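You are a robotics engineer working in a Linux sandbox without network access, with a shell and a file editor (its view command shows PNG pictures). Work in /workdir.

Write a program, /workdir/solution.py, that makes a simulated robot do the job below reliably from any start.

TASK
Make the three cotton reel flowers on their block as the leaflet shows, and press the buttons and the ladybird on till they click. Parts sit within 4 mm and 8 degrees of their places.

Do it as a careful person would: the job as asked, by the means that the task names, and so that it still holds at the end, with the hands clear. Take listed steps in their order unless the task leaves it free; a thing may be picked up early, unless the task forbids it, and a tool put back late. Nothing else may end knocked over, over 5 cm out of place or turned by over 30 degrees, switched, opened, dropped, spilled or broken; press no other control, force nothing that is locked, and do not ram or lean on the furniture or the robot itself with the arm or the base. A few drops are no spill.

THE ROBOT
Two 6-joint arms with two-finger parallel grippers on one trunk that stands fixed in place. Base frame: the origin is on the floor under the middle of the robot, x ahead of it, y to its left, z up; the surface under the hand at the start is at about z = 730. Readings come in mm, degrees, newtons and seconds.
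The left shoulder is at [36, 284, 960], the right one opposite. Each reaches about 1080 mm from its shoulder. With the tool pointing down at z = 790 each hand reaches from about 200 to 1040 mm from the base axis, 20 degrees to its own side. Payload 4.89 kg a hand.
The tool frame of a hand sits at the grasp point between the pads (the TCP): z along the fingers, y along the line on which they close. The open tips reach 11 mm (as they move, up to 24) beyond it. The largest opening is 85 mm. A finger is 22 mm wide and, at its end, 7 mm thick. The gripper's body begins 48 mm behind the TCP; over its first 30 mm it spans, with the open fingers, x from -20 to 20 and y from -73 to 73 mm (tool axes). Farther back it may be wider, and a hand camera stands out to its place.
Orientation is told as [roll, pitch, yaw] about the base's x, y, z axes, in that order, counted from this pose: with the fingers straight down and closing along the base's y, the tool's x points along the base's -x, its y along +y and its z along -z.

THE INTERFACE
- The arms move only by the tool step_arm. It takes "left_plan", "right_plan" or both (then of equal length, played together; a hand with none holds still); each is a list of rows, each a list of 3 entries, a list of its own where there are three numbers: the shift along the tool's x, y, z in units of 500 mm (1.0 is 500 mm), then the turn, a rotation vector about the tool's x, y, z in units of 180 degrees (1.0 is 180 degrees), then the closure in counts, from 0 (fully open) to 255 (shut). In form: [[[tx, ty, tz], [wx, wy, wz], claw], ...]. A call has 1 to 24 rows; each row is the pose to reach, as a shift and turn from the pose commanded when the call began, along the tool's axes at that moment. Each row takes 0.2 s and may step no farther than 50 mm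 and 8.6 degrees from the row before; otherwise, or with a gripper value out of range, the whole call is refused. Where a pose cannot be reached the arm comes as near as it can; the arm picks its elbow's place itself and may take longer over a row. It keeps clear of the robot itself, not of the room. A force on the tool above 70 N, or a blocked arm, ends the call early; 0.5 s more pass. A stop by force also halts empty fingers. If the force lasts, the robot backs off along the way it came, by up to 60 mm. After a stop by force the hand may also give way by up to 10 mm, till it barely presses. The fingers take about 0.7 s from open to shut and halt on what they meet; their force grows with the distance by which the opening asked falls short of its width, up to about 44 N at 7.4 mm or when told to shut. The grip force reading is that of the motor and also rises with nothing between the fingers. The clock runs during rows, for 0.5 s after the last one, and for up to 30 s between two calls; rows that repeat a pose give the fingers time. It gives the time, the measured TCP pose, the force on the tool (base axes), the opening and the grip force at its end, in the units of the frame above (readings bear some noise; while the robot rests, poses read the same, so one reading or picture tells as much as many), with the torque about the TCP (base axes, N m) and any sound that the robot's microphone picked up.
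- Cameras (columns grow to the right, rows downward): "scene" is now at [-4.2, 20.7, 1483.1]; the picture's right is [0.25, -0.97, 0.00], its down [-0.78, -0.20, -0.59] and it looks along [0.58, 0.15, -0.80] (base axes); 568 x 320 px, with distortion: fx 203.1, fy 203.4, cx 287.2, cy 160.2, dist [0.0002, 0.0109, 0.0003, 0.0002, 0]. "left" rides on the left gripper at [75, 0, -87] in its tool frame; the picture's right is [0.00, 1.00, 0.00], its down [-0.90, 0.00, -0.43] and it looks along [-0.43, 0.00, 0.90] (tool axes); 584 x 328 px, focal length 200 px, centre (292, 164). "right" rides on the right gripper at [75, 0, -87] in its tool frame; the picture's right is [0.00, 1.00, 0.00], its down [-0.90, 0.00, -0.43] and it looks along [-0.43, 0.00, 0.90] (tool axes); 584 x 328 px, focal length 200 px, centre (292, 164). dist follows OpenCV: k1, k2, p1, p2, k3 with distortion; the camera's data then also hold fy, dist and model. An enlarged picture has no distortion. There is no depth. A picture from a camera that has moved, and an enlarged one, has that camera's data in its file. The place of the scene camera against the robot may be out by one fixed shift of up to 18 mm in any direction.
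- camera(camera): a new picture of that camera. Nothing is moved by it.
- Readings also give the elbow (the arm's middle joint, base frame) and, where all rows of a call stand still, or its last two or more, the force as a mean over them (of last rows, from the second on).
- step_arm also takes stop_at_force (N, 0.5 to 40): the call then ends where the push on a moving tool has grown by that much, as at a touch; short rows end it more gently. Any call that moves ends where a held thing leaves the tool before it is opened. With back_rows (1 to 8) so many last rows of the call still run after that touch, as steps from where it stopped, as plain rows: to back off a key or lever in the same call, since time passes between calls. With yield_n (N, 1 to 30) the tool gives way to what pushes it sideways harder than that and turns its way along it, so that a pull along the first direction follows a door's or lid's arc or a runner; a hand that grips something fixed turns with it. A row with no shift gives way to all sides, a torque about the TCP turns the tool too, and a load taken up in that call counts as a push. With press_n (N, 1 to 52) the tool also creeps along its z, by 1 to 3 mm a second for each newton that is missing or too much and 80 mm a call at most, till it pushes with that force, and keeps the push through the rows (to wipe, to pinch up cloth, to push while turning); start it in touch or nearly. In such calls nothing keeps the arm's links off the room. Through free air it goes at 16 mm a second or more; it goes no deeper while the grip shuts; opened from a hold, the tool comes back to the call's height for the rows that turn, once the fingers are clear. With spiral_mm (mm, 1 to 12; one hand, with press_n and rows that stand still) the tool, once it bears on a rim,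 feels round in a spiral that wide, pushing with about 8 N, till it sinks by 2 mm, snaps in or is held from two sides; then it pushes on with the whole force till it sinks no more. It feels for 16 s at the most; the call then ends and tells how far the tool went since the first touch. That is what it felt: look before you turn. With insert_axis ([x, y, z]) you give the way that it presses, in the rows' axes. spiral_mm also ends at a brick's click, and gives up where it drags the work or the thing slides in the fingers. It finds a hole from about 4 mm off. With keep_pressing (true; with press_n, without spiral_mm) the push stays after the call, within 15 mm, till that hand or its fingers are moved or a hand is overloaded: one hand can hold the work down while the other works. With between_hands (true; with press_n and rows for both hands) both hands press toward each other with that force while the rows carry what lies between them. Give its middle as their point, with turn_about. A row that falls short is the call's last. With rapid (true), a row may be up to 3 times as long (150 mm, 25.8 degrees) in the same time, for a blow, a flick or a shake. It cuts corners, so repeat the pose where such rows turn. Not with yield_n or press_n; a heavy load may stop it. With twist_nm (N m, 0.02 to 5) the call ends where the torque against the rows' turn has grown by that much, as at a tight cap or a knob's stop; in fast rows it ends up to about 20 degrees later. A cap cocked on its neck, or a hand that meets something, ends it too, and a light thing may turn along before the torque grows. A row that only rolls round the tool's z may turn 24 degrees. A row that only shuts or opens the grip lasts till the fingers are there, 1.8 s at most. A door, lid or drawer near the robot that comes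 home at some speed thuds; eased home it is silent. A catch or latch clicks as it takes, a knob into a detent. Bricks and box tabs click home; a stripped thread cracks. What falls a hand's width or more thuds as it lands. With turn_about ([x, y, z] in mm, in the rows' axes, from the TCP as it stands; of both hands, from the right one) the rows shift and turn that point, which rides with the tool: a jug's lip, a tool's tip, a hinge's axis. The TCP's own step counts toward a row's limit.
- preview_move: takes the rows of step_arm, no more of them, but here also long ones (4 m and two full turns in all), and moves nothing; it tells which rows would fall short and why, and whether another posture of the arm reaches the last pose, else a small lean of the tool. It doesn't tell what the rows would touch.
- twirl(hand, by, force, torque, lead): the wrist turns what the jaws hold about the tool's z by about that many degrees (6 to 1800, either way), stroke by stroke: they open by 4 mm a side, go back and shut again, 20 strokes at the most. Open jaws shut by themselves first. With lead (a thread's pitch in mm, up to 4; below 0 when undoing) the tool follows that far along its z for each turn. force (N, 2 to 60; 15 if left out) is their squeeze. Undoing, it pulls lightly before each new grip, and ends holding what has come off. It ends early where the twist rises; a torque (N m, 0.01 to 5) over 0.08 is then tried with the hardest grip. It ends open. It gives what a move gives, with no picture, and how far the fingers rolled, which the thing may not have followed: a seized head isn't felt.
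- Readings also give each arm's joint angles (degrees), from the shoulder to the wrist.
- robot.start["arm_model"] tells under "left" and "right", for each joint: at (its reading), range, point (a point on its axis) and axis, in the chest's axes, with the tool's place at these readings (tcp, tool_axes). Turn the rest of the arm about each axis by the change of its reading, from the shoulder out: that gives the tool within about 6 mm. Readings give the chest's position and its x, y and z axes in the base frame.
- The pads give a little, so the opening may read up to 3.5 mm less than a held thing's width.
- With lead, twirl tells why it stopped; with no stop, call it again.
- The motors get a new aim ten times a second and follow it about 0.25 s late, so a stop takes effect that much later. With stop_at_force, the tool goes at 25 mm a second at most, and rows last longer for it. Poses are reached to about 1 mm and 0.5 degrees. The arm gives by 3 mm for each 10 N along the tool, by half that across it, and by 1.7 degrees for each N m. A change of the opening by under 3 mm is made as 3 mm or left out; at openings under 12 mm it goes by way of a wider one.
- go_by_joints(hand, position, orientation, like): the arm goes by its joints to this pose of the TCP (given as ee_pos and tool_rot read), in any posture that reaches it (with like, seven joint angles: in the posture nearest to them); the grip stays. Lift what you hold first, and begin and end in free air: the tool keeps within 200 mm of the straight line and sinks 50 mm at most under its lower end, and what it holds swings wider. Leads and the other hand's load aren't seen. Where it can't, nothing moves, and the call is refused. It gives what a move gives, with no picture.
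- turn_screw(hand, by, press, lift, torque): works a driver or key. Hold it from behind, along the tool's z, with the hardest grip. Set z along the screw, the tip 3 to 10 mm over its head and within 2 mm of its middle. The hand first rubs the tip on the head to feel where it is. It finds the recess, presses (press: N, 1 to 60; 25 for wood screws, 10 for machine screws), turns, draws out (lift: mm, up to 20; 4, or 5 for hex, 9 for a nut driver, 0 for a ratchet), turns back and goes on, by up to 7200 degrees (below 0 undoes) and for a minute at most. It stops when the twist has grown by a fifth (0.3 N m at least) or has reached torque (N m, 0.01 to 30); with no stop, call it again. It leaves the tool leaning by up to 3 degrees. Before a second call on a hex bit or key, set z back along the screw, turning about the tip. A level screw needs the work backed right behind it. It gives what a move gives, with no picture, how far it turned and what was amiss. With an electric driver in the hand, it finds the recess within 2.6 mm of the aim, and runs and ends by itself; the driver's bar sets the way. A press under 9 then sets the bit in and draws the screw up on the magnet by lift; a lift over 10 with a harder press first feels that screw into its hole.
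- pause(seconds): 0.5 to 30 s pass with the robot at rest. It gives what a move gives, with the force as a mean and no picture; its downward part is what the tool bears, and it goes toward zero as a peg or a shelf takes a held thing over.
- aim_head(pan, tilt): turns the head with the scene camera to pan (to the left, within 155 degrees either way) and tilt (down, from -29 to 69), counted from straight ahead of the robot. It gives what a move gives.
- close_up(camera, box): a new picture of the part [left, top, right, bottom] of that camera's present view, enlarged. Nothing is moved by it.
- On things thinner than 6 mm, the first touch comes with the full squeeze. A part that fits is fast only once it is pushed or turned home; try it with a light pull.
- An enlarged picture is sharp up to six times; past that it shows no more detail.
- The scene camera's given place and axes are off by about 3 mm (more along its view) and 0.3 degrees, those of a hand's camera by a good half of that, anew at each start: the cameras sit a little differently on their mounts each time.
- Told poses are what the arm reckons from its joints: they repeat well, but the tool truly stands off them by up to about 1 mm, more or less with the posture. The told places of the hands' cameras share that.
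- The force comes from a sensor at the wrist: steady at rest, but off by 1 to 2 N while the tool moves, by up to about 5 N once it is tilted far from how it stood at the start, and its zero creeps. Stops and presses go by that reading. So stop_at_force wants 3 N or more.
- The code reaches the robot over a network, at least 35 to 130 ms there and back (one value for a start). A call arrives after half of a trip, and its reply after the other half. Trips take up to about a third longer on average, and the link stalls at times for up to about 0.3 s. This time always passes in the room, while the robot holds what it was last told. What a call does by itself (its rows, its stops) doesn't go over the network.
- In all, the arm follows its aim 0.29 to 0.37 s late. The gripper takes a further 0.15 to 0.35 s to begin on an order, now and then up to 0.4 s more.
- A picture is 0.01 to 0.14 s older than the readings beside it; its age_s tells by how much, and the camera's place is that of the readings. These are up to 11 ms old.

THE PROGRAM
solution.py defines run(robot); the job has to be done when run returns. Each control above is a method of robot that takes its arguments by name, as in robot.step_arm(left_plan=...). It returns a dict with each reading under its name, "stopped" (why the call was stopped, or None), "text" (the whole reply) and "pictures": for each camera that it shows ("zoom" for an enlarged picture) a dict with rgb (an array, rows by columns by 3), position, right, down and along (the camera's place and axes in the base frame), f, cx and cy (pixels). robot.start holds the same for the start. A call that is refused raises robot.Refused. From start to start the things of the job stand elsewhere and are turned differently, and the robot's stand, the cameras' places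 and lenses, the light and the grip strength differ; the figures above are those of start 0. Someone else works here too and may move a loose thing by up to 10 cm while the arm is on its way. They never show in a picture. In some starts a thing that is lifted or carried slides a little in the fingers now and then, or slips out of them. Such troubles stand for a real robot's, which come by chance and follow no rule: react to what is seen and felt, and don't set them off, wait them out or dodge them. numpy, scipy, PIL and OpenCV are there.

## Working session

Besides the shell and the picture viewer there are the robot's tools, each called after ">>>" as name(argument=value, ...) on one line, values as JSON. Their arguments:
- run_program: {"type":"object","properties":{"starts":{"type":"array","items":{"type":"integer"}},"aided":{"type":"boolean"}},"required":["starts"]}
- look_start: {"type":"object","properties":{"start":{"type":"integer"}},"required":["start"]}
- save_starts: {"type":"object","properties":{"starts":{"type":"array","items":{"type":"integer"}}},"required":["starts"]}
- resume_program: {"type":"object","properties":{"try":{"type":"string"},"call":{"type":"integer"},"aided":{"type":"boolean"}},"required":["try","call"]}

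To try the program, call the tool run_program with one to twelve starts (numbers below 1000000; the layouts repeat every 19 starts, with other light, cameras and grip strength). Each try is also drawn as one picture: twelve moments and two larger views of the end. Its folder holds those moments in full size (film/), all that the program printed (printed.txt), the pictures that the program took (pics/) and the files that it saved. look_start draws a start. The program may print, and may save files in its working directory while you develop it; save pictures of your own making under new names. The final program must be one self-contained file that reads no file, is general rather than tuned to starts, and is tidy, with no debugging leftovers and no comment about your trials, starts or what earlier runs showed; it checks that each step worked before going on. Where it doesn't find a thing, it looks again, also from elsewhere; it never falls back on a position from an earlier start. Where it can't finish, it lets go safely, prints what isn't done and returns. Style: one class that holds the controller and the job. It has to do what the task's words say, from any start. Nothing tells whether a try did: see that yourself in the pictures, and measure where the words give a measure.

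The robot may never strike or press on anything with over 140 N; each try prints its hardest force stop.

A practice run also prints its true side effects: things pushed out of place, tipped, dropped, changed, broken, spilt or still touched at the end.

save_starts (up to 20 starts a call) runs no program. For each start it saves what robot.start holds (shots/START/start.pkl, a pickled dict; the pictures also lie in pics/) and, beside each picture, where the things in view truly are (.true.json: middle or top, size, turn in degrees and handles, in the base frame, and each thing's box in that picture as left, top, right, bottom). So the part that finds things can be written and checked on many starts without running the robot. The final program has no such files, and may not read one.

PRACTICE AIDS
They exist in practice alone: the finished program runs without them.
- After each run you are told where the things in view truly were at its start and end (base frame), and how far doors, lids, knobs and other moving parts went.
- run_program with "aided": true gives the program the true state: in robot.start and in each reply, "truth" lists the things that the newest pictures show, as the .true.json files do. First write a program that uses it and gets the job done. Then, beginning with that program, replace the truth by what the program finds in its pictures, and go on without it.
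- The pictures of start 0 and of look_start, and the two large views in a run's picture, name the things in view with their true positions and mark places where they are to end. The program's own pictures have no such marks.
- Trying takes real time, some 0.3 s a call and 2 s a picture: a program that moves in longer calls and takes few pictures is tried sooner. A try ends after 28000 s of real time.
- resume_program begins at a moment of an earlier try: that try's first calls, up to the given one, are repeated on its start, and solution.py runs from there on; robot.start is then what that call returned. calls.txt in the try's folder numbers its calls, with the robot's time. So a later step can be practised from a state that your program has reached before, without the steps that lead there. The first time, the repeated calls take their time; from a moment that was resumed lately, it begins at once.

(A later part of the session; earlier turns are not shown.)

```bash
cd /workdir && sed -n 420,810p src/c_job.py; cat src/hook.py
```

```text
        raise RuntimeError("the block was not found")

    # ------------------------------------------------------------ finding a part

    def sightings(self, shape):
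        """Yields the things that may be a part: from memory, from a new survey, then from the hand cameras."""
        def likeliest(things, count, limit):
            return [thing for cost, thing in ranked((unlikeness(t, shape), t) for t in things)[:count] if cost < limit]

        yield from likeliest(self.things, 1, 1.4)
        self.survey()
        yield from likeliest(self.things, 3, 1.4)
        tried = []
        for view in self.sweep():
            for thing in likeliest(self.loose_things(view), 2, 1.8):
                if all(norm(thing.middle - other) > 25 for other in tried):
                    tried.append(thing.middle)
                    yield thing
        yield from likeliest(self.things, 3, np.inf)

    def examine(self, shape, near):
        """The pose of a loose part of this shape near a point, or None."""
        for _ in range(2):
            if shape.kind == "stem":
                views = self.look(near, 100)
                pose, quality = trace_stem(shape, views, near, self.table)
            else:
                views = self.look(near, shape.radius + 26)
                pose, quality = search(shape, views, near)
            if pose is None:
                return None
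            offset, near = middle_of(shape, pose) - near, middle_of(shape, pose)
            if not -5 < near[2] - self.table < 130 or norm(offset) > 130:
                return None
            if norm(offset) < (35 if shape.kind == "stem" else 20):
                break
        if quality < 0.25:
            return None
        if shape.kind != "stem" and norm(split(pose)[0]) < (9 if shape.radius < 15 else 4):
            level = shift(*near) @ turn(z=split(pose)[1]) @ shift(z=-shape.height / 2)
            pose = refine(shape, level, views, 1.2, (20, 20, 20, 0.01, 0.01, 60))[0]
        return pose

    def locate(self, part):
        """The pose of a loose part; everything else on the table is noted anew as an obstacle."""
        for sighting in self.sightings(part.shape):
            pose = self.examine(part.shape, sighting.middle)
            if pose is not None:
                self.survey()
                middle = middle_of(part.shape, pose)
                self.things = [thing for thing in self.things
                               if thing.colour != sighting.colour or norm(project(thing.view, middle) - thing.pixel) > 18]
                return pose
        raise RuntimeError("it was not found")

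    # ------------------------------------------------------------ choosing a grip

    def pickings(self, hand, part, pose, holds):
        """The ways to grip a part where it lies, best first: each with its cost, the part's pose and the grip."""
        shape, obstacles, options, senses = part.shape, self.obstacles(), [], [pose]
        if shape.kind == "reel":  # either end may go on top
            senses = [p for p in (pose, pose @ shift(z=shape.height) @ turn(y=180)) if p[2, 2] > -0.5]
        for sense in senses:
            level = np.degrees(np.arctan2(sense[2, 1], sense[2, 0]))
            for spin, choice in itertools.product(level + np.arange(0, 360, 15), holds):
                grip = turn(z=spin) @ choice.pose
                tcp = sense @ grip
                if abs(tcp[2, 1]) < 0.6:
                    cost = choice.cost + 5 * abs(tcp[2, 1]) + self.strain(hand, tcp, choice.width + 14, obstacles, shape.standoff)
                    cost += 8 * sum(norm((tcp - old)[:3, 3]) < 15 and abs(tcp[:3, 1] @ old[:3, 1]) > 0.95 for old in part.tried)
                    if shape.kind == "ladybird":  # a finger that meets its head at an angle twists it
                        cost += np.interp(abs(grip[1, 1]), (0.55, 0.73, 0.85, 0.95, 0.98), (0, 2, 9, 9, 4))
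                    options.append((cost, Record(pose=sense, grip=grip, width=choice.width)))
        return ranked(options)

    def placings(self, hand, part, grip, width):
        """The poses on its seat that a part can be given with this grip, best first."""
        obstacles, seat = self.obstacles(), self.block @ part.seat
        poses = [seat @ turn(z=spin) for spin in np.arange(0, 359, part.shape.period or 15)]
        return ranked((self.strain(hand, pose @ grip, width + 12, obstacles, part.entry + 30), pose) for pose in poses)

    def direct_ways(self, hand, part, pose):
        """The grips with which a hand can take a part from a pose straight to its seat, best first."""
        options = []
        for cost, way in self.pickings(hand, part, pose, part.shape.holds)[:40]:
            options += [(cost + more, way) for more, _ in self.placings(hand, part, way.grip, way.width)[:1]]
            if len(options) >= 8:
                break
        return ranked(options)

    def free_spots(self, part):
        """A few flat places with room round them, near the block, from which a hand can take a part to its seat."""
        spots = [carry(self.leaflet, (x, y, 0)) for x in range(-280, -50, 30) for y in range(-130, 131, 26)]
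        spots += [carry(board, (x, y, BOARD_HEIGHT)) for board in self.boards for x in range(-100, 101, 25) for y in (-55, 0, 55)]
        tall = [obstacle for obstacle in self.obstacles() if obstacle[7] > self.table + BOARD_HEIGHT + 1]
        options = [(norm(spot - self.block[:3, 3]) - 4 * min(room, 90), spot)
                   for spot, room in zip(spots, gaps(np.array(spots), tall)) if room > 45]
        handy = (spot for _, spot in ranked(options)[:24:2] if any(self.direct_ways(hand, part, shift(*spot)) for hand in SIDES))
        return list(itertools.islice(handy, 4))

    def restings(self, hand, shape, way, spots, tilt):
        """The poses in which a part in this grip can be let go at these spots, tipped by so much, best first."""
        axis, obstacles = way.grip[:3, 1] * tilt, self.obstacles()
        rest = max((turn(*axis), turn(*-axis)), key=lambda pose: -(pose @ way.grip)[2, 2])
        rest = shift(z=-min(carry(rest, piece.points)[:, 2].min() for piece in shape.solids)) @ rest
        goals = [shift(*spot) @ turn(z=yaw) @ rest for spot in spots for yaw in range(0, 360, 45)]
        options = ranked((self.strain(hand, goal @ way.grip, way.width + 12, obstacles, 40), goal) for goal in goals)
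        return [goal for cost, goal in options if cost < 8]

    def staging_ways(self, hand, part, pose):
        """Yields grips, each with the poses at which the hand can then set a part down so that it lies better."""
        shape, spots = part.shape, self.free_spots(part)
        ways = self.pickings(hand, part, pose, shape.holds + shape.turning)
        for tilt in range(0, min(int(norm(split(pose)[0])), 80) + 1, 10):
            for _, way in ways[:30]:
                goals = self.restings(hand, shape, way, spots, tilt)
                if goals:
                    yield way, goals

    # ------------------------------------------------------------ handling

    def grip(self, part, way):
        """Closes the fingers on a part where it lies; gives the way back out, or None if the hand can't get there."""
        shape, pose = part.shape, way.pose
        back = shift(*(shape.standoff + part.entry * part.placed) * (pose[:3, 2] if pose[2, 2] > 0.7 else UP))
        self.opening = min(way.width + 14, WIDE)
        if self.route(pose @ way.grip) is None or not self.travel(back @ pose @ way.grip):
            return None
        view = self.view(middle_of(shape, pose), max(shape.radius, shape.height / 2) + 12)
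        seen, share = refine(shape, pose, [view], 2.0, (0.3, 0.3, 0.2, 0.1, 0.1, 1))
        if share < 0.25:
            raise RuntimeError("it has been moved")
        part.tried.append(seen @ way.grip)
        if self.feel(seen @ way.grip) > 2.5:
            raise RuntimeError("the fingers met something on their way down")
        self.set_opening(0)
        if abs(self.state[self.hand + "_opening"] - way.width) > 4:
            raise RuntimeError("the fingers did not close on it")
        self.held = Record(part=part, grip=inverse(seen) @ self.tcp(), width=way.width, origin=seen)
        return back

    def pick(self, part, way):
        """Grips a part and lifts it; False if the hand can't get there."""
        back = self.grip(part, way)
        if back is not None and self.feel(back @ self.tcp(), 5.0, 15.0) > 5:
            raise RuntimeError("it is stuck")
        return back is not None

    def let_go(self, rise):
        width, self.held = self.held.width, None
        self.set_opening(min(width + 12, WIDE))
        self.feel(shift(z=rise) @ self.tcp(), 5.0, 10.0)

    def set_down(self, goals):
        """Lowers the held part toward the first of these poses in reach till it touches down, and lets go."""
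        rise, grip = self.held.part.shape.standoff, self.held.grip
        for goal in goals[:8]:
            if self.route(goal @ grip) and self.travel(shift(z=rise) @ goal @ grip):
                self.line_up(shift(z=0.5 * rise) @ goal @ grip)
                break
        self.feel(shift(z=self.table - 10 - (self.tcp() @ inverse(grip))[2, 3]) @ self.tcp(), 3.0)
        self.let_go(rise)

    def check_grip(self):
        """Measures how the part lies in the fingers; one that has slid or sits askew is gripped anew if it can be."""
        part, tcp = self.held.part, self.tcp()
        shape, pose = part.shape, tcp @ inverse(self.held.grip)
        across, pinch = self.held.grip[:3, 1], carry(self.held.grip, (0, 0, 15))[2]
        pivot = pose @ turn(z=np.degrees(np.arctan2(-across[0], across[1]))) @ shift(z=np.clip(pinch, 0, shape.height))
        view = self.view(middle_of(shape, pose), max(shape.radius, shape.height / 4) + 14)
        spin = 10 if shape.period else 0.01
        seen, share = refine(shape, pose, [view], 3.0, (0.5, 1, 0.3, 0.5, 1, spin), pivot)
        slid, better = refine(shape, pose, [view], 6.0, (3, 1, 3, 1, 8, spin), pivot)
        sound = share > 0.75 * shape.in_view and better < share + 0.2
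        self.held.grip = inverse(slid if better > share + 0.2 else seen) @ tcp
        if not sound and shape.kind != "stem" and part.regrips < 2:
            part.regrips += 1
            raise RuntimeError("it has slid in the fingers")

    def inspect(self, part, views):
        """The pose of a part on its seat, as these views show it, and how well it suits them."""
        seat, shape = self.block @ part.seat, part.shape
        spins = (0, -shape.period / 3, shape.period / 3) if shape.kind == "flower" else (0,)
        spread = (4, 4, 2, 2, 2, 20 if shape.period else 0.01)
        return max((refine(shape, seat @ turn(z=spin), views, 6.0, spread) for spin in spins), key=lambda fit: fit[1])

    def find_mouth(self, part):
        """Measures where the held part starts to engage: the top of its pin or peg, or the rim of its hole."""
        for _ in range(3):
            options = self.placings(self.hand, part, self.held.grip, self.held.width)
            if not options:
                raise RuntimeError("this grip leaves no room at its seat")
            mouth = carry(self.block @ part.seat, part.entry * UP)
            wide, near = [], []
            for _ in self.visit(mouth, PAST, options[0][1] @ self.held.grip):
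                wide.append(self.view(self.block[:3, 3], 135))
                near += [self.view(mouth - 25 * UP, 50)] if part.guide else []
            found = self.find_block(wide)
            seat = self.block @ part.seat
            if norm(carry(seat, part.entry * UP) - mouth) > 8:
                continue
            if part.guide:
                guide, share = self.inspect(part.guide, near)
                if share > 0.3:
                    return carry(guide, carry(inverse(part.guide.seat) @ part.seat, part.entry * UP))
            elif found:
                return carry(seat, part.entry * UP)
            if not found:
                self.survey()
        if part.guide:
            part.guide.done = False
        raise RuntimeError("its seat was not found")

    def lower(self, part, seat, mouth):
        """Threads the held part on at the mouth and takes it down to its seat; False if it missed."""
        grip, aside = self.held.grip, shift(*(mouth - seat[:3, 3])[:2])
        engaged = min(0.6 * part.entry, 12)
        self.line_up(aside @ shift(z=part.entry + 3) @ seat @ grip)
        if self.feel(aside @ shift(z=part.entry - engaged) @ seat @ grip, 1.5, 4.0) > engaged - 2.2:
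            self.move(aside @ shift(z=part.entry + 5) @ seat @ grip, 3.0)
            return False
        self.feel(shift(z=max(part.entry - engaged - 20, 0.4 * (part.entry - engaged))) @ seat @ grip, 3.0)
        for force in (5, 10, 16):
            if self.feel(shift(z=-2) @ seat @ grip, 4.0, force) < 4.5 or part.loose:
                break
        return True

    def insert(self, part):
        ring = [1.3 * np.array([np.cos(a), np.sin(a), 0]) for a in np.radians([0, 180, 60, 240, 120, 300])]
        for offsets in ([0 * UP], [0 * UP] + ring[:2], [0 * UP] + ring):
            mouth = self.find_mouth(part)
            for _, seat in self.placings(self.hand, part, self.held.grip, self.held.width)[:6]:
                above = shift(*mouth - seat[:3, 3] + 18 * UP) @ seat @ self.held.grip
                if self.route(seat @ self.held.grip) and self.travel(above):
                    break
            else:
                raise RuntimeError("there is no way to its seat")
            self.check_grip()
            facing_tool = upright(self.tcp() @ DOWN)[:3, :3]
            if any(self.lower(part, seat, mouth + facing_tool @ offset) for offset in offsets):
                return
        raise RuntimeError("it did not go on")

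    def press_home(self, part):
        """Pushes harder and harder on a button or the ladybird till it has clicked."""
        for force in (10, 18, 28, 38, 50):
            if part.loose:
                self.follow([self.tcp()] * 6, press_n=force)

    def tamp(self, part, pose):
        """Presses a part home with the tips of the shut fingers."""
        top, obstacles = carry(pose, (0, 0, part.shape.height + fingertip(0))), self.obstacles()
        self.opening = 0
        poses = [tool(top, yaw) for yaw in range(0, 360, 30)]
        for _, goal in ranked((self.strain(self.hand, shift(z=8) @ p, 0, obstacles, 30), p) for p in poses)[:4]:
            if self.travel(shift(z=25) @ goal):
                self.feel(shift(z=-4) @ goal, 2.0)
                self.press_home(part)
                part.loose = False
                self.feel(shift(z=30) @ goal, 5.0, 10.0)
                return

    # ------------------------------------------------------------ the job

    def fit(self, part):
        """One try at taking a part from where it lies to its seat, or else to a better place to take it from."""
        pose = self.locate(part)
        if norm((pose - self.block @ part.seat)[:2, 3]) < 6:
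            part.placed = True
            return
        hands = sorted(SIDES, key=lambda hand: hand != self.hand)
        direct = [(cost + 2 * (hand != self.hand), (hand, way)) for hand in hands for cost, way in self.direct_ways(hand, part, pose)[:4]]
        for _, (hand, way) in ranked(direct):
            self.use(hand)
            if self.pick(part, way):
                self.insert(part)
                part.placed = True
                self.press_home(part)
                self.let_go(part.entry + 25)
                return
        for hand in hands:
            for way, goals in itertools.islice(self.staging_ways(hand, part, pose), 4):
                self.use(hand)
                if self.pick(part, way):
                    self.set_down(goals)
                    self.survey()
                    return
        raise RuntimeError("no hand can take it")

    def measure(self, part):
        """Where a part is on its seat and where it should be, or None if it isn't there. A button turns with its flower."""
        seat, shape = self.block @ part.seat, part.shape
        point = carry(seat, (0, 0, max(shape.height - 30, shape.height / 2)))
        for spots in (PAST, AROUND):
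            views = self.look(point, 50, spots)
            pose, share = self.inspect(part, views)
            if share > 0.3:
                marker = part.guide if shape.kind == "button" else part
                yaw = split(pose if marker is part else self.inspect(marker, views)[0])[1]
                twist = wrap(yaw - split(seat)[1], marker.shape.period) if marker.shape.period else 0
                return pose, shift(*seat[:3, 3]) @ turn(z=split(pose)[1] - twist)
            self.find_block(self.look(self.block[:3, 3], 135, PAST))
        return None

    def trim(self, part, pose, goal):
        """Takes hold of a part on its seat and sets it straight."""
        if part.shape.kind == "button":
            pose = upright(pose)
        part.placed = False
        ways = self.pickings(self.hand, part, pose, part.shape.holds)
        part.placed = True
        for _, way in ways[:4]:
            if self.grip(part, way) is not None:
                level = shift(z=pose[2, 3] - goal[2, 3]) @ goal @ self.held.grip
                self.line_up(level)
                self.feel(shift(z=-2) @ goal @ self.held.grip, 2.0, 8.0)
                self.press_home(part)
                self.let_go(part.entry + 25)
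                return

    def check(self, part):
        """Looks at a fitted part, and either passes it, corrects it or takes it for lost."""
        found = self.measure(part)
        if found is None:
            for other in self.parts[self.parts.index(part):]:
                if np.allclose(other.seat[:2, 3], part.seat[:2, 3]):
                    other.placed = other.done = False
                    other.loose = other.shape.kind in CLICKING
            raise RuntimeError("it is not on its seat")
        pose, goal = found
        ends = [(0, 0, 0), (0, 0, part.shape.height)]
        offset, angle = norm(carry(pose, ends) - carry(goal, ends)).max(), norm(rotvec(inverse(goal) @ pose))
        fixed = part.shape.kind == "ladybird" and not part.loose
        if not fixed and (offset > 2.4 or angle > 5.5):
            self.trim(part, pose, goal)
        elif part.loose:
            self.tamp(part, pose)
        else:
            part.done = offset < 4 and angle < 8

    def recover(self):
        """Puts down what the hand holds, gets clear and looks at the table anew."""
        if self.held and self.held.part.placed:
            self.let_go(self.held.part.entry + 25)
        elif self.held:
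            shape, spots = self.part.shape, self.free_spots(self.part)
            goals = [] if shape.kind == "stem" else self.restings(self.hand, shape, self.held, spots, 0)[:6]
            self.set_down(goals + [self.held.origin])
        else:
            self.set_opening(min(self.state[self.hand + "_opening"] + 12, WIDE))
            self.feel(shift(z=40) @ self.tcp(), 5.0, 10.0)
        self.survey()

    def attempt(self, name, step, *arguments):
        """Runs a step; False, after saying why, if it went wrong."""
        try:
            step(*arguments)
        except (RuntimeError, self.robot.Refused) as trouble:
            print(f"{name}: {trouble}")
            return False
        return True

    def work_through(self):
        """Fits and checks the parts in their order, going back to any that has come off; False if one won't go."""
        while not all(part.done for part in self.parts):
            part = self.part = next(part for part in self.parts if not part.done)
            part.tries += 1
            if part.tries > 12:
                return False
            if not self.attempt(part.name, self.check if part.placed else self.fit, part):
                if not any(self.attempt("getting clear", self.recover) for _ in range(3)):
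                    return False
        return True

    def build(self):
        if self.attempt("getting ready", self.prepare) and self.work_through():
            for part in self.parts[-len(FLOWERS):]:  # a last look at each finished flower
                part.done = False
            self.work_through()
        if self.held:
            self.attempt("letting go", self.set_down, [])
        self.attempt("parking", self.park)
        undone = [part.name for part in self.parts if not part.done]
        print("Not done: " + ", ".join(undone) if undone else "All three flowers and the ladybird are in place.")


def run(robot):
    FlowerMaker(robot).build()


# ======== dev hook
import pickle, time, traceback, functools, sys
np.set_printoptions(suppress=True, precision=1, linewidth=250)
LOG = open('log.txt', 'w'); META = []; DEPTH = [0]; TRUTH = {}; NCALL = [0]; STACK=[]; CARRIED = set()
def log(*a): print('  ' * DEPTH[0] + ' '.join(map(str, a)), file=LOG, flush=True)
def fmt(x):
    if isinstance(x, np.ndarray) and x.shape == (4, 4):
        q = x @ DOWN if x[2, 2] < -0.2 else x
        t, y = split(q); return '<%s %s t%.1f y%.1f>' % ('T' if q is not x else 'P', x[:3, 3], norm(t), y)
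    if isinstance(x, Record):
        return getattr(x, 'name', None) or getattr(x, 'kind', None) or ('view' if hasattr(x, 'light') else fmt(x.pose @ x.grip) if hasattr(x, 'grip') else 'rec')
    if isinstance(x, tuple): return '(' + ' '.join(map(fmt, x)) + ')'
    if isinstance(x, list): return '[%d]' % len(x)
    if isinstance(x, (float, np.floating)): return '%.2f' % x
    return str(x)
class Spy:
    def __init__(s, r): s.r = r; s.start = r.start; s.Refused = r.Refused
    def __getattr__(s, n):
        f = getattr(s.r, n)
        def g(**k):
            NCALL[0] += 1
            try: o = f(**k)
            except s.r.Refused as e: log('REFUSED', n, e); raise
            if n == 'preview_move' and 'fall short' in o['text']: log('PREVIEW', o['text'][:200])
            if n == 'step_arm':
                h = list(k)[0][:-5]; extra = [l for l in o['text'].split('\n') if l.startswith('heard') or 'reach' in l or 'leant' in l]
                if o['stopped'] or extra or 'press_n' in k: log('#%d' % NCALL[0], {a: b for a, b in k.items() if 'plan' not in a}, o[h + '_ee_pos'], 'F', o[h + '_contact_force'], 'op', o[h + '_opening'], (o['stopped'] or '')[:90], extra)
            if n in ('camera', 'close_up'):
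                s.last = (list(o['pictures'].values())[0], o.get('truth', []))
                for t in o.get('truth', []):
                    key = t['name']; c = np.array(t['centre'], float)
                    if 'button' in key: continue
                    if key in TRUTH and norm(TRUTH[key] - c) > 6 and not (M[0].held and M[0].held.part.shape.kind in key) and key not in CARRIED: log('!! MOVED', key, TRUTH[key], c, t['tilt'])
                    TRUTH[key] = c
                    if M[0].held and M[0].held.part.shape.kind in key and (M[0].held.part.name.split()[0] in key): CARRIED.add(key)
                    else: CARRIED.discard(key)
                h = M[0].held
                if h:
                    P = M[0].tcp() @ inverse(h.grip); m = carry(P, (0, -1.4 * (h.part.shape.kind == 'ladybird'), h.part.shape.height / 2)); t = near_truth(h.part.shape, m)
                    if t and (norm(m - t['centre']) > 1.6 or abs(t['tilt'] - norm(split(P)[0])) > 2.5): log('!! SLID', h.part.name, 'tool frame', (t['centre'] - m) @ M[0].tcp()[:3, :3], 'tilt', t['tilt'], '%.0f' % norm(split(P)[0]), 'pic', len(META))
            return o
        return g
M = [None]
def traced(owner, name, quiet=False):
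    f = getattr(owner, name) if owner else globals()[name]
    def g(*a, **k):
        b = a[1:] if owner else a
        if not quiet: log('>', name, *map(fmt, b), '#%d' % NCALL[0], M[0].hand); DEPTH[0] += 1
        STACK.append(name)
        try: o = f(*a, **k)
        finally:
            STACK.pop()
            if not quiet: DEPTH[0] -= 1
        if quiet: log('-', name, *map(fmt, b[:3]), '=', fmt(o))
        elif o is not None: log('  =', fmt(o))
        return o
    if owner: setattr(owner, name, g)
    else: globals()[name] = g
def near_truth(shape, p):
    T = [t for t in M[0].robot.last[1] if shape.kind in t['name'] and (shape.colour in t['name'] or shape.kind == 'ladybird')]
    if not T: return None
    return min(T, key=lambda t: norm(np.array(t['centre']) - p))
def versus(shape, pose):
    if pose is None: return ''
    m = carry(pose, (0, -1.4 * (shape.kind == 'ladybird'), shape.height / 2)); t = near_truth(shape, m)
    if not t: return ''
    return 'err %s tilt %.1f/%d yaw %.1f' % (m - t['centre'], norm(split(pose)[0]), t['tilt'], wrap(split(pose)[1] - t['yaw'], shape.period) if shape.period else 0)
_view = FlowerMaker.view
def view(self, point=None, half=None, camera=None):
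    v = _view(self, point, half, camera); pic, truth = self.robot.last
    v.n = len(META)
    META.append(dict(n=v.n, call=NCALL[0], stack=list(STACK), cam=camera or self.hand, png=cv2.imencode('.png', pic['rgb'])[1], pic={k: x for k, x in pic.items() if k != 'rgb'}, pose=v.pose.copy(), cast=self.casts.get(camera or self.hand, 0), truth=truth, tcp=self.tcp(), point=point,
                     held=self.held and (self.held.part.name, self.held.grip.copy()), block=self.block, opening=self.state[self.hand + '_opening']))
    return v
FlowerMaker.view = view
_refine = refine
def refine(shape, pose, views, *a, **k):
    o = _refine(shape, pose, views, *a, **k)
    if STACK[-1] not in ('search',):
        d = inverse(pose) @ o[0]
        log('~ refine', shape.kind, [v.n for v in views], 'by', middle_of(shape, o[0]) - middle_of(shape, pose), rotvec(d), 'share %.2f' % o[1], versus(shape, o[0]))
    return o
for n in 'prepare survey calibrate fit locate examine pick insert find_mouth lower press_home let_go set_down recover check_grip inspect measure trim check tamp'.split():
    if hasattr(FlowerMaker, n): traced(FlowerMaker, n)
for n in 'find_block feel align_scene'.split(): traced(FlowerMaker, n, True)
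for n in 'search trace_stem'.split(): traced(None, n, True)
_travel = FlowerMaker.travel
def travel(self, goal):
    o = _travel(self, goal)
    if not o: log('NO ROUTE', fmt(goal))
    return o
FlowerMaker.travel = travel
_survey = FlowerMaker.survey
def survey(self, view=None):
    o = _survey(self, view)
    log('  block', fmt(self.block), 'leaflet', fmt(self.leaflet), 'shift', self.scene_shift, 'table %.1f' % self.table)
    log('  things', ' '.join('%s%s%d' % (t.colour[:2], t.middle.round().astype(int)[:2], t.length if t.colour == 'green' else t.area) for t in self.things))
    return o
FlowerMaker.survey = survey
def run(robot):
    M[0] = FlowerMaker(Spy(robot)); t0 = time.time()
    try: M[0].build()
    except Exception: log(traceback.format_exc()); print(traceback.format_exc()[-400:])
    finally:
        pickle.dump(META, open('meta.pkl', 'wb')); log('END calls', NCALL[0], 'pics', len(META), 'clock', M[0].state['clock'], 'real %.0f' % (time.time() - t0))
```

```bash
cd /workdir && grep -n "block <P" runs/020_start3/log.txt | awk '{print $1,$2,$3,$4,$5,$6,$7,$8,$9,$10}' | uniq -f1 | head -60; echo; grep -n "^> \|END" runs/020_start3/log.txt | tail -70 | cut -c1-90 | awk '{printf "%s; ", $0}'
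```

```text
3: block <P [580.4 210.8 766. ] t0.0 y104.1> leaflet
11: block <P [556.5 203. 766.7] t0.0 y104.3> leaflet <P
89: block <P [556.3 203.1 766.7] t0.0 y104.4> leaflet <P
128: block <P [556.6 203.3 766.7] t0.0 y104.3> leaflet <P
171: block <P [556.5 203.4 766.7] t0.0 y104.4> leaflet <P
207: block <P [556.3 203.4 766.7] t0.0 y104.3> leaflet <P
252: block <P [556.3 202.9 766.7] t0.0 y104.3> leaflet <P
292: block <P [556.4 203.5 766.7] t0.0 y104.2> leaflet <P
331: block <P [514.4 190.6 766.7] t0.0 y-75.8> leaflet <P
361: block <P [556.5 203.3 766.7] t0.0 y104.2> leaflet <P
383: block <P [514.4 190.6 766.7] t0.0 y-75.8> leaflet <P
422: block <P [556.6 203.3 766.7] t0.0 y104.2> leaflet <P
478: block <P [556.7 202.5 766.7] t0.0 y104.5> leaflet <P
519: block <P [556.9 203.1 766.7] t0.0 y104.2> leaflet <P
562: block <P [557.1 203. 766.7] t0.0 y104.5> leaflet <P
633: block <P [557. 202.5 766.7] t0.0 y104.3> leaflet <P
661: block <P [557.3 202.8 766.7] t0.0 y104.5> leaflet <P
670: block <P [514.5 190.7 766.7] t0.0 y-75.7> leaflet <P
705: block <P [556.8 203.6 766.7] t0.0 y104.3> leaflet <P
766: block <P [556.8 203. 766.7] t0.0 y104.3> leaflet <P
823: block <P [557.2 202.6 766.7] t0.0 y104.4> leaflet <P
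852: block <P [514.7 190.8 766.7] t0.0 y-75.8> leaflet <P
899: block <P [556.6 203.3 766.7] t0.0 y104.3> leaflet <P
1024: block <P [556.5 203.5 766.7] t0.0 y104.5> leaflet <P
1141: block <P [556.3 203.5 766.7] t0.0 y104.3> leaflet <P
1258: block <P [556.4 203.3 766.7] t0.0 y104.4> leaflet <P
1375: block <P [556.5 203.3 766.7] t0.0 y104.3> leaflet <P
1492: block <P [556.3 203.1 766.7] t0.0 y104.3> leaflet <P
1609: block <P [514.6 190.8 766.7] t0.0 y-75.8> leaflet <P
1618: block <P [556.8 203.6 766.7] t0.0 y104.3> leaflet <P
1726: block <P [556.4 203.4 766.7] t0.0 y104.3> leaflet <P
1843: block <P [556.6 203.3 766.7] t0.0 y104.4> leaflet <P
1960: block <P [556.3 203.4 766.7] t0.0 y104.4> leaflet <P
2077: block <P [556.5 203.3 766.7] t0.0 y104.4> leaflet <P

1:> prepare #0 left; 13:> fit ladybird #55 left; 73:> check ladybird #137 left; 79:> fit short stem #143 left; 112:> check short stem #181 left; 118:> fit long stem #187 left; 155:> check long stem #229 left; 161:> fit medium stem #235 left; 195:> check medium stem #277 left; 201:> fit pink reel #283 left; 239:> check pink reel #329 left; 245:> fit purple reel #335 left; 279:> check purple reel #379 left; 285:> fit orange reel #385 left; 319:> check orange reel #430 left; 325:> fit pink flower #436 left; 376:> recover #494 right; 385:> fit pink flower #512 right; 415:> recover #559 right; 424:> check short stem #577 right; 430:> fit pink flower #583 right; 463:> check pink flower #625 right; 471:> fit purple flower #631 right; 504:> check purple flower #671 right; 512:> fit orange flower #677 right; 548:> check orange flower #722 right; 556:> fit button on the pink flower #730 left; 573:> recover #756 right; 578:> fit button on the pink flower #764 right; 615:> check button on the pink flower #809 right; 626:> fit button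 on the purple flower #815 right; 654:> recover #849 right; 663:> fit button on the purple flower #863 right; 698:> recover #911 right; 707:> check purple flower #924 right; 715:> fit button on the purple flower #930 right; 727:> recover #949 right; 732:> fit button on the purple flower #957 right; 759:> recover #991 right; 768:> fit button on the purple flower #1006 right; 806:> check button on the purple flower #1051 right; 817:> fit button on the orange flower #1057 right; 845:> fit button on the orange flower #1100 right; 892:> recover #1147 right; 901:> check orange flower #1164 right; 909:> fit button on the orange flower #1170 left; 1017:> recover #1294 left; 1026:> fit button on the orange flower #1308 left; 1134:> recover #1431 left; 1143:> fit button on the orange flower #1448 left; 1251:> recover #1561 left; 1260:> fit button on the orange flower #1578 left; 1368:> recover #1696 left; 1377:> fit button on the orange flower #1709 left; 1485:> recover #1831 left; 1494:> fit button on the orange flower #1844 left; 1602:> recover #1947 left; 1611:> fit button on the orange flower #1960 left; 1719:> recover #2072 left; 1728:> fit button on the orange flower #2089 left; 1836:> recover #2222 left; 1845:> fit button on the orange flower #2239 left; 1953:> recover #2359 left; 1962:> fit button on the orange flower #2374 left; 2070:> recover #2498 left; 2079:END calls 2513 pics 648 clock 2713.7 real 3191; 
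```

```bash
cd /workdir && grep -n "^> \|END\|stop\|!!" runs/020_start16/log.txt | cut -c1-200 | head -90; cat dv.py
```

```text
1:> prepare #0 left
13:> fit ladybird #56 left
29:      !! SLID ladybird tool frame [ 0.  -1.7 -0.1] tilt 1 0 pic 32
33:      !! SLID ladybird tool frame [-0.6 -1.3  0.9] tilt 1 0 pic 33
39:      #96 {'stop_at_force': 5} [556.5, 236.5, 794.4] F [0.9, -0.8, -2.0] op 28.1 stopped in row 2 (left hand): the force on the tool changed by as much as was asked; the c ['heard: snap']
45:> check ladybird #98 left
51:> fit short stem #104 left
79:      #144 {'stop_at_force': 5} [563.8, 360.2, 826.9] F [0.2, 0.0, 0.7] op 8.0 stopped in row 3 (left hand): the force on the tool changed by as much as was asked; the c []
85:> check short stem #146 left
91:> fit long stem #152 left
126:      #202 {'stop_at_force': 4.0} [576.8, 279.4, 905.3] F [0.3, -0.3, 0.4] op 8.0 stopped in row 5 (left hand): the force on the tool changed by as much as was asked; the c []
136:      #215 {'stop_at_force': 4.0} [576.9, 279.3, 904.8] F [-0.3, -0.3, 0.7] op 8.0 stopped in row 6 (left hand): the force on the tool changed by as much as was asked; the c []
140:      #220 {'stop_at_force': 4.0} [578.3, 279.7, 905.1] F [0.0, -0.4, 0.5] op 8.0 stopped in row 6 (left hand): the force on the tool changed by as much as was asked; the c []
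144:      #224 {'stop_at_force': 4.0} [575.4, 279.4, 905.3] F [0.1, -0.7, 0.4] op 8.0 stopped in row 5 (left hand): the force on the tool changed by as much as was asked; the c []
148:      !! SLID long stem tool frame [1.7 0.6 0.1] tilt 2 0 pic 70
149:      !! SLID long stem tool frame [1.9 0.3 0.5] tilt 2 0 pic 71
153:      !! SLID long stem tool frame [2.1 0.1 0.2] tilt 2 0 pic 72
157:      #241 {'stop_at_force': 4.0} [577.0, 279.5, 905.0] F [0.0, -0.2, 0.3] op 8.0 stopped in row 6 (left hand): the force on the tool changed by as much as was asked; the c []
161:      #246 {'stop_at_force': 4.0} [578.2, 279.3, 904.9] F [0.3, -0.2, 0.3] op 8.0 stopped in row 5 (left hand): the force on the tool changed by as much as was asked; the c []
165:      #253 {'stop_at_force': 4.0} [575.6, 279.3, 905.0] F [0.6, -0.1, 0.4] op 8.0 stopped in row 6 (left hand): the force on the tool changed by as much as was asked; the c []
169:      #257 {'stop_at_force': 4.0} [577.3, 280.7, 905.1] F [0.0, -0.3, 0.8] op 8.0 stopped in row 5 (left hand): the force on the tool changed by as much as was asked; the c []
173:      #264 {'stop_at_force': 4.0} [576.2, 278.2, 905.1] F [0.4, 0.3, 0.3] op 8.0 stopped in row 5 (left hand): the force on the tool changed by as much as was asked; the c []
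177:      #271 {'stop_at_force': 4.0} [576.1, 280.4, 904.9] F [-0.2, -0.1, 0.6] op 8.0 stopped in row 5 (left hand): the force on the tool changed by as much as was asked; the c []
181:      #278 {'stop_at_force': 4.0} [576.8, 278.2, 904.9] F [0.2, -0.3, 0.7] op 8.0 stopped in row 5 (left hand): the force on the tool changed by as much as was asked; the c []
184:> recover #279 left
186:    #286 {'stop_at_force': 5.0} [685.9, 588.4, 902.9] F [0.0, -0.1, 0.6] op 8.0 stopped in row 8 (left hand): the force on the tool changed by as much as was asked; the c []
194:> fit long stem #294 left
213:> recover #315 left
218:> fit long stem #323 left
237:> recover #344 left
242:> fit long stem #352 left
260:    #372 {} [724.8, 572.9, 861.8] F [-1.7, -5.2, -0.7] op 42.8 stopped in row 20 (left hand): the force on the tool passed its limit at 124 N (the readin []
261:> recover #372 left
264:    !! MOVED pink cotton reel [538. 666. 745.] [540. 676. 745.] 90
265:    !! MOVED long green stem [787. 622. 738.] [809. 642. 738.] 94
266:    !! MOVED purple cotton reel [632. 578. 758.] [655. 604. 758.] 0
267:    !! MOVED medium green stem [687. 537. 814.] [713. 569. 815.] 0
268:    !! MOVED orange cotton reel [645. 524. 758.] [671. 551. 758.] 0
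271:> fit long stem #380 left
274:> recover #380 right
279:> fit long stem #389 right
282:> recover #389 right
287:> fit long stem #398 right
290:> recover #398 right
295:> fit long stem #407 right
298:> recover #407 right
303:> fit long stem #416 right
306:> recover #416 right
311:> fit long stem #425 right
314:> recover #425 right
319:> fit long stem #434 right
322:> recover #434 right
327:> fit long stem #443 right
330:> recover #443 right
335:END calls 452 pics 144 clock 553.7 real 508
import pickle,glob,sys,time
exec(open('/workdir/main.py').read())
np.set_printoptions(suppress=True,precision=2,linewidth=200)
_C={}
def meta(run):
    if run not in _C: _C.clear(); _C[run]=pickle.load(open(glob.glob(f'/workdir/runs/{run}*/meta.pkl')[0],'rb'))
    return _C[run]
def V(run,n):
    m=meta(run)[n]; rgb=cv2.imdecode(m['png'],1); v=make_view(dict(m['pic'],rgb=rgb)); v.pose=m['pose']; v.tint-=m['cast']; v.rgb=rgb; v.m=m; return v
def bright(im): return cv2.convertScaleAbs(im,alpha=min(2.5,120/max(np.median(im),1)))
def plain(v,w=420):
    im=np.zeros((328,584,3),np.uint8); a=v.rgb[:328,:584,::-1]; im[:a.shape[0],:a.shape[1]]=a
    im=cv2.resize(im,(w,w*328//584),interpolation=cv2.INTER_AREA); cv2.putText(im,str(v.m['n']),(3,14),0,.5,(0,255,255)); return im
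def overlay(shape,pose,view,half=None,size=300,reach=.6):
    e=find_edges(shape,pose,view,reach); P=middle_of(shape,pose); c=project(view,P)
    r=(half or max(shape.radius,shape.height/2)*1.5)*view.focal/depth_of(view,P); k=size/2/r
    im=bright(cv2.warpAffine(view.rgb[...,::-1].copy(),np.array([[k,0,size/2-k*c[0]],[0,k,size/2-k*c[1]]]),(size,size),flags=cv2.INTER_CUBIC))
    if e:
        for p,w,m in zip(project(view,carry(pose,e.points)),e.weight,edge_misses([e],pose)):
            cv2.circle(im,tuple(np.round(((p-c)*k+size/2)*16).astype(int)),16,(0,255,0) if w>.5 and abs(m)<.45 else (255,0,0) if w<=.5 else (0,0,255),-1,shift=4)
    return im
def sheet(ims,cols,name='/workdir/pics/m.png'):
    ims=list(ims)
    while len(ims)%cols: ims.append(ims[0]*0)
    cv2.imwrite(name,np.vstack([np.hstack(ims[i:i+cols]) for i in range(0,len(ims),cols)]))
PARTS={p.name:p for p in leaflet_steps()}
def truth_pose(v,key,shape,near=None):
    T=[t for t in v.m['truth'] if key in t['name']]; t=min(T,key=lambda t:norm(np.array(t['centre'])-(v.m['point'] if near is None else near)))
    return shift(*t['centre'])@turn(z=t['yaw'])@shift(z=-shape.height/2),t
if __name__=='__main__' and len(sys.argv)>2:
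    ns=[int(x) for x in sys.argv[2:]]; sheet([plain(V(sys.argv[1],n)) for n in ns],min(3,len(ns)))
```

```bash
cd /workdir && sed -n 91,125p runs/020_start16/log.txt | cut -c1-220; echo ...; sed -n 184,275p runs/020_start16/log.txt | cut -c1-220
```

```text
> fit long stem #152 left
  > locate long stem #152 left
    > examine stem [688.6 592.  834.9] #152 left
      ~ refine stem [49, 50, 51] by [-0.1 -0.2  6.5] [  0.1   0.2 -24.8] share 0.71 err [-0.2 -0.3  0.9] tilt 0.3/0 yaw 0.0
      ~ refine stem [49, 50, 51] by [ 0.1  0.4 -0. ] [  0.1   0.1 -26. ] share 0.73 err [-0.2  0.1  0.8] tilt 0.2/0 yaw 0.0
      ~ refine stem [49, 50, 51] by [ 0.2 -0.   5.8] [  0.   -0.1 -72.5] share 0.60 err [-0.1 -0.3  0.7] tilt 0.3/0 yaw 0.0
      ~ refine stem [49, 50, 51] by [ 0.1  0.2 -1.7] [  0.2  -0.  -32.2] share 0.75 err [-0.1 -0.1  5.1] tilt 0.2/0 yaw 0.0
      - trace_stem stem [3] [688.6 592.  834.9] = (None 0.00)
    > survey None #161 left
      block <P [575.6 279.9 766.4] t0.0 y-82.0> leaflet <P [732.5 249.2 730.4] t0.0 y0.3> shift [ 0.7 -8.8 -1.7] table 730.4
      things pu[786 -42]1239 pu[627 571]838 pi[ 697 -131]1161 pi[533 669]966 or[671  18]1218 or[640 516]884 ye[788 752]25508 ye[566 -60]440 ye[539  42]409 ye[ 474 -104]429 gr[690 593]159 gr[692 536]128
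    > examine stem [690.1 593.3 834. ] #167 left
      ~ refine stem [56, 57, 58] by [-0.1 -0.2  9.2] [-0.   0.3 76.9] share 0.69 err [-0.4 -0.3  1.1] tilt 0.4/0 yaw 0.0
      ~ refine stem [56, 57, 58] by [ 0.5  0.6 -0. ] [ -0.1  -0.5 -14.3] share 0.58 err [0.1 0.3 1.1] tilt 0.2/0 yaw 0.0
      ~ refine stem [56, 57, 58] by [0.6 0.7 5.7] [-0.2 -0.5 -4.8] share 0.53 err [0.2 0.3 0.8] tilt 0.2/0 yaw 0.0
      ~ refine stem [56, 57, 58] by [0.6 0.6 1.2] [ -0.1  -0.5 -12.8] share 0.51 err [0.2 0.3 8.3] tilt 0.2/0 yaw 0.0
      - trace_stem stem [3] [690.1 593.3 834. ] = (<P [685.4 588.4 744.6] t0.2 y62.5> 0.58)
      = <P [685.4 588.4 744.6] t0.2 y62.5>
    > survey None #176 left
      block <P [575.6 279.9 766.4] t0.0 y-82.0> leaflet <P [732.5 249.2 730.4] t0.0 y0.3> shift [ 0.7 -8.8 -1.7] table 730.4
      things pu[786 -42]1250 pu[627 571]836 pi[ 697 -131]1148 pi[533 669]992 or[671  18]1224 or[640 516]884 ye[789 752]25504 ye[566 -60]435 ye[539  42]414 ye[ 474 -104]424 gr[690 593]159 gr[692 536]129
    = <P [685.4 588.4 744.6] t0.2 y62.5>
  > pick long stem <T [685.  588.2 883.8] t0.2 y22.6> #182 left
    ~ refine stem [63] by [-0.  0. -0.] [-0. -0.  0.] share 0.55 err [0.1 0.3 1.1] tilt 0.2/0 yaw 0.0
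    - feel <T [685.  588.2 883.8] t0.2 y22.7> = 0.89
    - feel <T [685.5 588.2 953.3] t0.3 y22.7> 5.00 15.00 = 0.43
    = True
  > insert long stem #189 left
    > find_mouth long stem #189 left
      - find_block [2] = True
      = [575.7 279.8 766.4]
    > check_grip #198 left
      ~ refine stem [66] by [ 0.5  0.1 -0. ] [-0.3 -0.5  0. ] share 0.61 err [ 0.6 -0.1  0.3] tilt 0.8/0 yaw 0.0
      ~ refine stem [66] by [ 4.5  0.1 -0.6] [-2.2 -3.1  0. ] share 0.73 err [ 4.6 -0.1 -0.2] tilt 3.9/0 yaw 0.0
    > lower long stem <P [575.7 279.8 742.4] t0.0 y38.0> [575.7 279.8 766.4] #199 left
...
> recover #279 left
  > set_down [1] #279 left
    #286 {'stop_at_force': 5.0} [685.9, 588.4, 902.9] F [0.0, -0.1, 0.6] op 8.0 stopped in row 8 (left hand): the force on the tool changed by as much as was asked; the c []
    - feel <T [685.5 588.3 859.1] t1.6 y22.8> 3.00 = 43.77
    > let_go 70 #286 left
      #287 {} [685.9, 588.4, 902.9] F [0.0, 0.1, -0.2] op 20.0  ['heard: thud']
      - feel <T [685.9 588.4 972.9] t1.6 y22.8> 5.00 10.00 = 0.75
  > survey None #288 left
    block <P [575.7 279.7 766.4] t0.0 y-82.0> leaflet <P [732.5 249.2 730.4] t0.0 y0.3> shift [ 0.7 -8.8 -1.7] table 730.4
    things pu[786 -42]1257 pu[627 571]836 pi[ 697 -131]1159 pi[533 669]979 or[670  18]1220 or[640 516]880 ye[790 750]26707 ye[566 -60]437 ye[539  42]414 ye[ 474 -104]424 gr[768 601]157
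> fit long stem #294 left
  > locate long stem #294 left
    > examine stem [767.9 600.7 744.4] #294 left
      ~ refine stem [77, 78, 79] by [-1.3 -0.5  0.7] [ -0.6   0.3 -59. ] share 0.61 err [0.8 0.4 0.1] tilt 93.6/94 yaw 0.0
      ~ refine stem [77, 78, 79] by [ 0.2  0.1 -0.2] [ -0.1  -0.  -22.9] share 0.59 err [ 1.   0.5 -0. ] tilt 93.7/94 yaw 0.0
      ~ refine stem [77, 78, 79] by [ 4.7  2.2 -0.4] [ -0.1  -0.  -56.3] share 0.62 err [0.1 0.1 0.1] tilt 93.7/94 yaw 0.0
      ~ refine stem [77, 78, 79] by [-5.  -2.3  0.1] [  0.1  -0.  -38.4] share 0.52 err [ 1.2  0.7 -0.2] tilt 93.5/94 yaw 0.0
      ~ refine stem [77, 78, 79] by [-1.2 -0.9  0.5] [  0.1   0.  -17.7] share 0.54 err [-17.3  -8.4   1. ] tilt 87.1/94 yaw 0.0
      ~ refine stem [77, 78, 79] by [-0.   0.2 -0.4] [ 0.2 -0.1 -8.8] share 0.68 err [-17.3  -8.2   0.6] tilt 87.3/94 yaw 0.0
      ~ refine stem [77, 78, 79] by [-5.5 -2.3 -0.1] [  0.2   0.  -59.3] share 0.52 err [-17.3  -8.2   0.6] tilt 87.3/94 yaw 0.0
      ~ refine stem [77, 78, 79] by [ 5.5  3.  -0. ] [-0.2  0.8 56.5] share 0.61 err [-17.2  -7.9   1.2] tilt 86.4/94 yaw 0.0
      - trace_stem stem [3] [767.9 600.7 744.4] = (<P [846.3 648.3 734.6] t87.3 y-26.4> 0.68)
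      = <P [846.3 648.3 734.6] t87.3 y-26.4>
    > survey None #304 left
      block <P [575.7 279.7 766.4] t0.0 y-82.0> leaflet <P [732.5 249.2 730.4] t0.0 y0.3> shift [ 0.7 -8.8 -1.7] table 730.4
      things pu[786 -42]1259 pu[627 572]832 pi[ 697 -131]1157 pi[533 669]986 or[670  18]1226 or[641 518]869 ye[790 750]26681 ye[566 -60]437 ye[539  42]414 ye[ 474 -104]424 gr[767 602]149
    = <P [846.3 648.3 734.6] t87.3 y-26.4>
  > pick long stem <T [737.6 585.2 760.6] t33.2 y19.3> #311 left
    ~ refine stem [84] by [-0.1  0.2  0. ] [-0. -0. -0.] share 0.17 err [-17.3  -8.    0.6] tilt 87.3/94 yaw 0.0
> recover #315 left
  - feel <T [738.6 585.1 871.9] t33.3 y19.2> 5.00 10.00 = 0.61
  > survey None #317 left
    block <P [575.7 279.7 766.4] t0.0 y-82.0> leaflet <P [732.5 249.2 730.4] t0.0 y0.3> shift [ 0.7 -8.8 -1.7] table 730.4
    things pu[786 -42]1244 pu[627 572]845 pi[ 697 -131]1159 pi[533 669]988 or[670  18]1211 or[641 518]862 ye[790 750]26807 ye[566 -60]437 ye[539  42]414 ye[ 474 -104]427 gr[764 601]153
> fit long stem #323 left
  > locate long stem #323 left
    > examine stem [764.4 600.8 744.4] #323 left
      ~ refine stem [89, 90, 91] by [-2.4 -1.2  0.5] [ -0.2   0.1 -65.7] share 0.88 err [0.9 0.4 0.3] tilt 93.4/94 yaw 0.0
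      ~ refine stem [89, 90, 91] by [-0.   0.3 -0.3] [ -0.1  -0.1 -48. ] share 0.64 err [0.9 0.6 0.1] tilt 93.5/94 yaw 0.0
      ~ refine stem [89, 90, 91] by [ 3.9  1.8 -0.2] [ -0.   -0.  -20.7] share 0.73 err [-0.6 -0.3  0.5] tilt 93.4/94 yaw 0.0
      ~ refine stem [89, 90, 91] by [-5.2 -2.1  0.1] [-0.1 -0.  21.2] share 0.75 err [1.2 0.7 0.1] tilt 93.5/94 yaw 0.0
      ~ refine stem [89, 90, 91] by [-1.9 -1.1  1. ] [ 0.   0.2 20.2] share 0.68 err [-17.9  -8.4   1.9] tilt 86.6/94 yaw 0.0
      ~ refine stem [89, 90, 91] by [ 0.2  0.3 -0.3] [ 0.1 -0.1 26.3] share 0.67 err [-17.6  -8.    1.6] tilt 86.7/94 yaw 0.0
      ~ refine stem [89, 90, 91] by [-3.8 -1.4 -0.2] [ 0.3  0.2 57.2] share 0.76 err [-16.3  -7.3   1.4] tilt 86.4/94 yaw 0.0
      ~ refine stem [89, 90, 91] by [ 5.3  2.7 -0.8] [  0.    0.  -20.3] share 0.71 err [-18.   -8.2   1.5] tilt 86.6/94 yaw 0.0
      - trace_stem stem [3] [764.4 600.8 744.4] = (<P [847.4 648.9 734.1] t86.4 y77.7> 0.76)
      = <P [847.4 648.9 734.1] t86.4 y77.7>
    > survey None #333 left
      block <P [575.7 279.7 766.4] t0.0 y-82.0> leaflet <P [732.5 249.2 730.4] t0.0 y0.3> shift [ 0.7 -8.8 -1.7] table 730.4
      things pu[786 -42]1255 pu[627 573]836 pi[ 697 -131]1151 pi[533 668]986 or[670  18]1220 or[641 519]864 ye[790 750]26742 ye[566 -60]435 ye[539  42]409 ye[ 474 -104]429 gr[764 601]155
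    = <P [847.4 648.9 734.1] t86.4 y77.7>
  > pick long stem <T [738.8 585.4 763.4] t32.7 y18.9> #340 left
    ~ refine stem [96] by [-0.1  0.2  0.1] [-0.  0. -0.] share 0.11 err [-17.3  -8.1   1.5] tilt 86.4/94 yaw 0.0
> recover #344 left
  - feel <T [739.6 585.7 873.9] t32.8 y19.0> 5.00 10.00 = 0.54
  > survey None #346 left
    block <P [575.7 279.7 766.4] t0.0 y-82.0> leaflet <P [732.5 249.2 730.4] t0.0 y0.3> shift [ 0.7 -8.8 -1.7] table 730.4
    things pu[786 -42]1250 pu[628 575]836 pi[ 697 -131]1144 pi[533 669]990 or[671  18]1231 or[642 520]890 ye[790 750]26755 ye[566 -60]433 ye[539  42]414 ye[ 474 -104]424 gr[766 602]156
> fit long stem #352 left
  > locate long stem #352 left
    > examine stem [765.6 602.4 744.4] #352 left
      ~ refine stem [101, 102, 103] by [-0.6 -0.4  0.4] [-0.   0.3 56.3] share 0.72 err [1.1 0.  0.2] tilt 93.5/94 yaw 0.0
      ~ refine stem [101, 102, 103] by [ 0.1 -0.   0.1] [  0.   -0.1 -13. ] share 0.67 err [1.2 0.  0.3] tilt 93.4/94 yaw 0.0
      ~ refine stem [101, 102, 103] by [ 3.3  1.4 -0.1] [  0.   -0.3 -10.9] share 0.65 err [-1.  -1.   0.5] tilt 93.2/94 yaw 0.0
      ~ refine stem [101, 102, 103] by [-5.1 -2.3  0.4] [ -0.    0.  -11.2] share 0.67 err [1.5 0.2 0.2] tilt 93.5/94 yaw 0.0
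      ~ refine stem [101, 102, 103] by [-1.2 -0.7  0.6] [-0.1  0.1 54.6] share 0.63 err [-17.8  -8.5   1.5] tilt 86.7/94 yaw 0.0
      ~ refine stem [101, 102, 103] by [0.4 0.2 0. ] [ 0.3 -0.1 94.9] share 0.86 err [-17.4  -8.3   1.6] tilt 86.4/94 yaw 0.0
      ~ refine stem [101, 102, 103] by [-3.9 -1.7  0.1] [ 0.4  0.  63. ] share 0.71 err [-16.2  -7.7   1.3] tilt 86.4/94 yaw 0.0
      ~ refine stem [101, 102, 103] by [ 5.2  2.5 -0.6] [ 0.3  0.2 16.1] share 0.71 err [-18.   -8.4   1.2] tilt 86.3/94 yaw 0.0
      - trace_stem stem [3] [765.6 602.4 744.4] = (<P [846.6 648.1 734.3] t86.4 y149.5> 0.86)
      = <P [846.6 648.1 734.3] t86.4 y149.5>
    > survey None #362 left
      block <P [575.7 279.7 766.4] t0.0 y-82.0> leaflet <P [732.5 249.2 730.4] t0.0 y0.3> shift [ 0.7 -8.8 -1.7] table 730.4
      things pu[786 -42]1248 pu[629 575]862 pi[ 697 -131]1144 pi[533 669]984 or[671  18]1220 or[643 521]880 ye[790 750]26703 ye[566 -60]437 ye[539  42]416 ye[ 474 -104]424 gr[766 603]158
    = <P [846.6 648.1 734.3] t86.4 y149.5>
  > pick long stem <T [737.3 585.8 763.5] t32.7 y18.3> #369 left
    #372 {} [724.8, 572.9, 861.8] F [-1.7, -5.2, -0.7] op 42.8 stopped in row 20 (left hand): the force on the tool passed its limit at 124 N (the readin []
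> recover #372 left
  - feel <T [725.  572.9 902.1] t31.8 y17.8> 5.00 10.00 = 0.57
  > survey None #374 left
    !! MOVED pink cotton reel [538. 666. 745.] [540. 676. 745.] 90
    !! MOVED long green stem [787. 622. 738.] [809. 642. 738.] 94
    !! MOVED purple cotton reel [632. 578. 758.] [655. 604. 758.] 0
    !! MOVED medium green stem [687. 537. 814.] [713. 569. 815.] 0
    !! MOVED orange cotton reel [645. 524. 758.] [671. 551. 758.] 0
    block <P [575.7 279.7 766.4] t0.0 y-82.0> leaflet <P [732.5 249.2 730.4] t0.0 y0.3> shift [ 0.7 -8.8 -1.7] table 730.4
    things pu[786 -42]1244 pu[652 602]890 pi[ 697 -131]1164 pi[535 679]984 or[669 548]932 or[671  18]1231 ye[790 750]26623 ye[566 -60]433 ye[539  42]416 ye[ 474 -104]422 gr[799 635]160
> fit long stem #380 left
  > locate long stem #380 left
    > examine stem [799.  635.4 744.4] #380 left
> recover #380 right
  - feel <T [ 298.9 -289.5 1438.8] t0.2 y-0.3> 5.00 10.00 = 0.33
```

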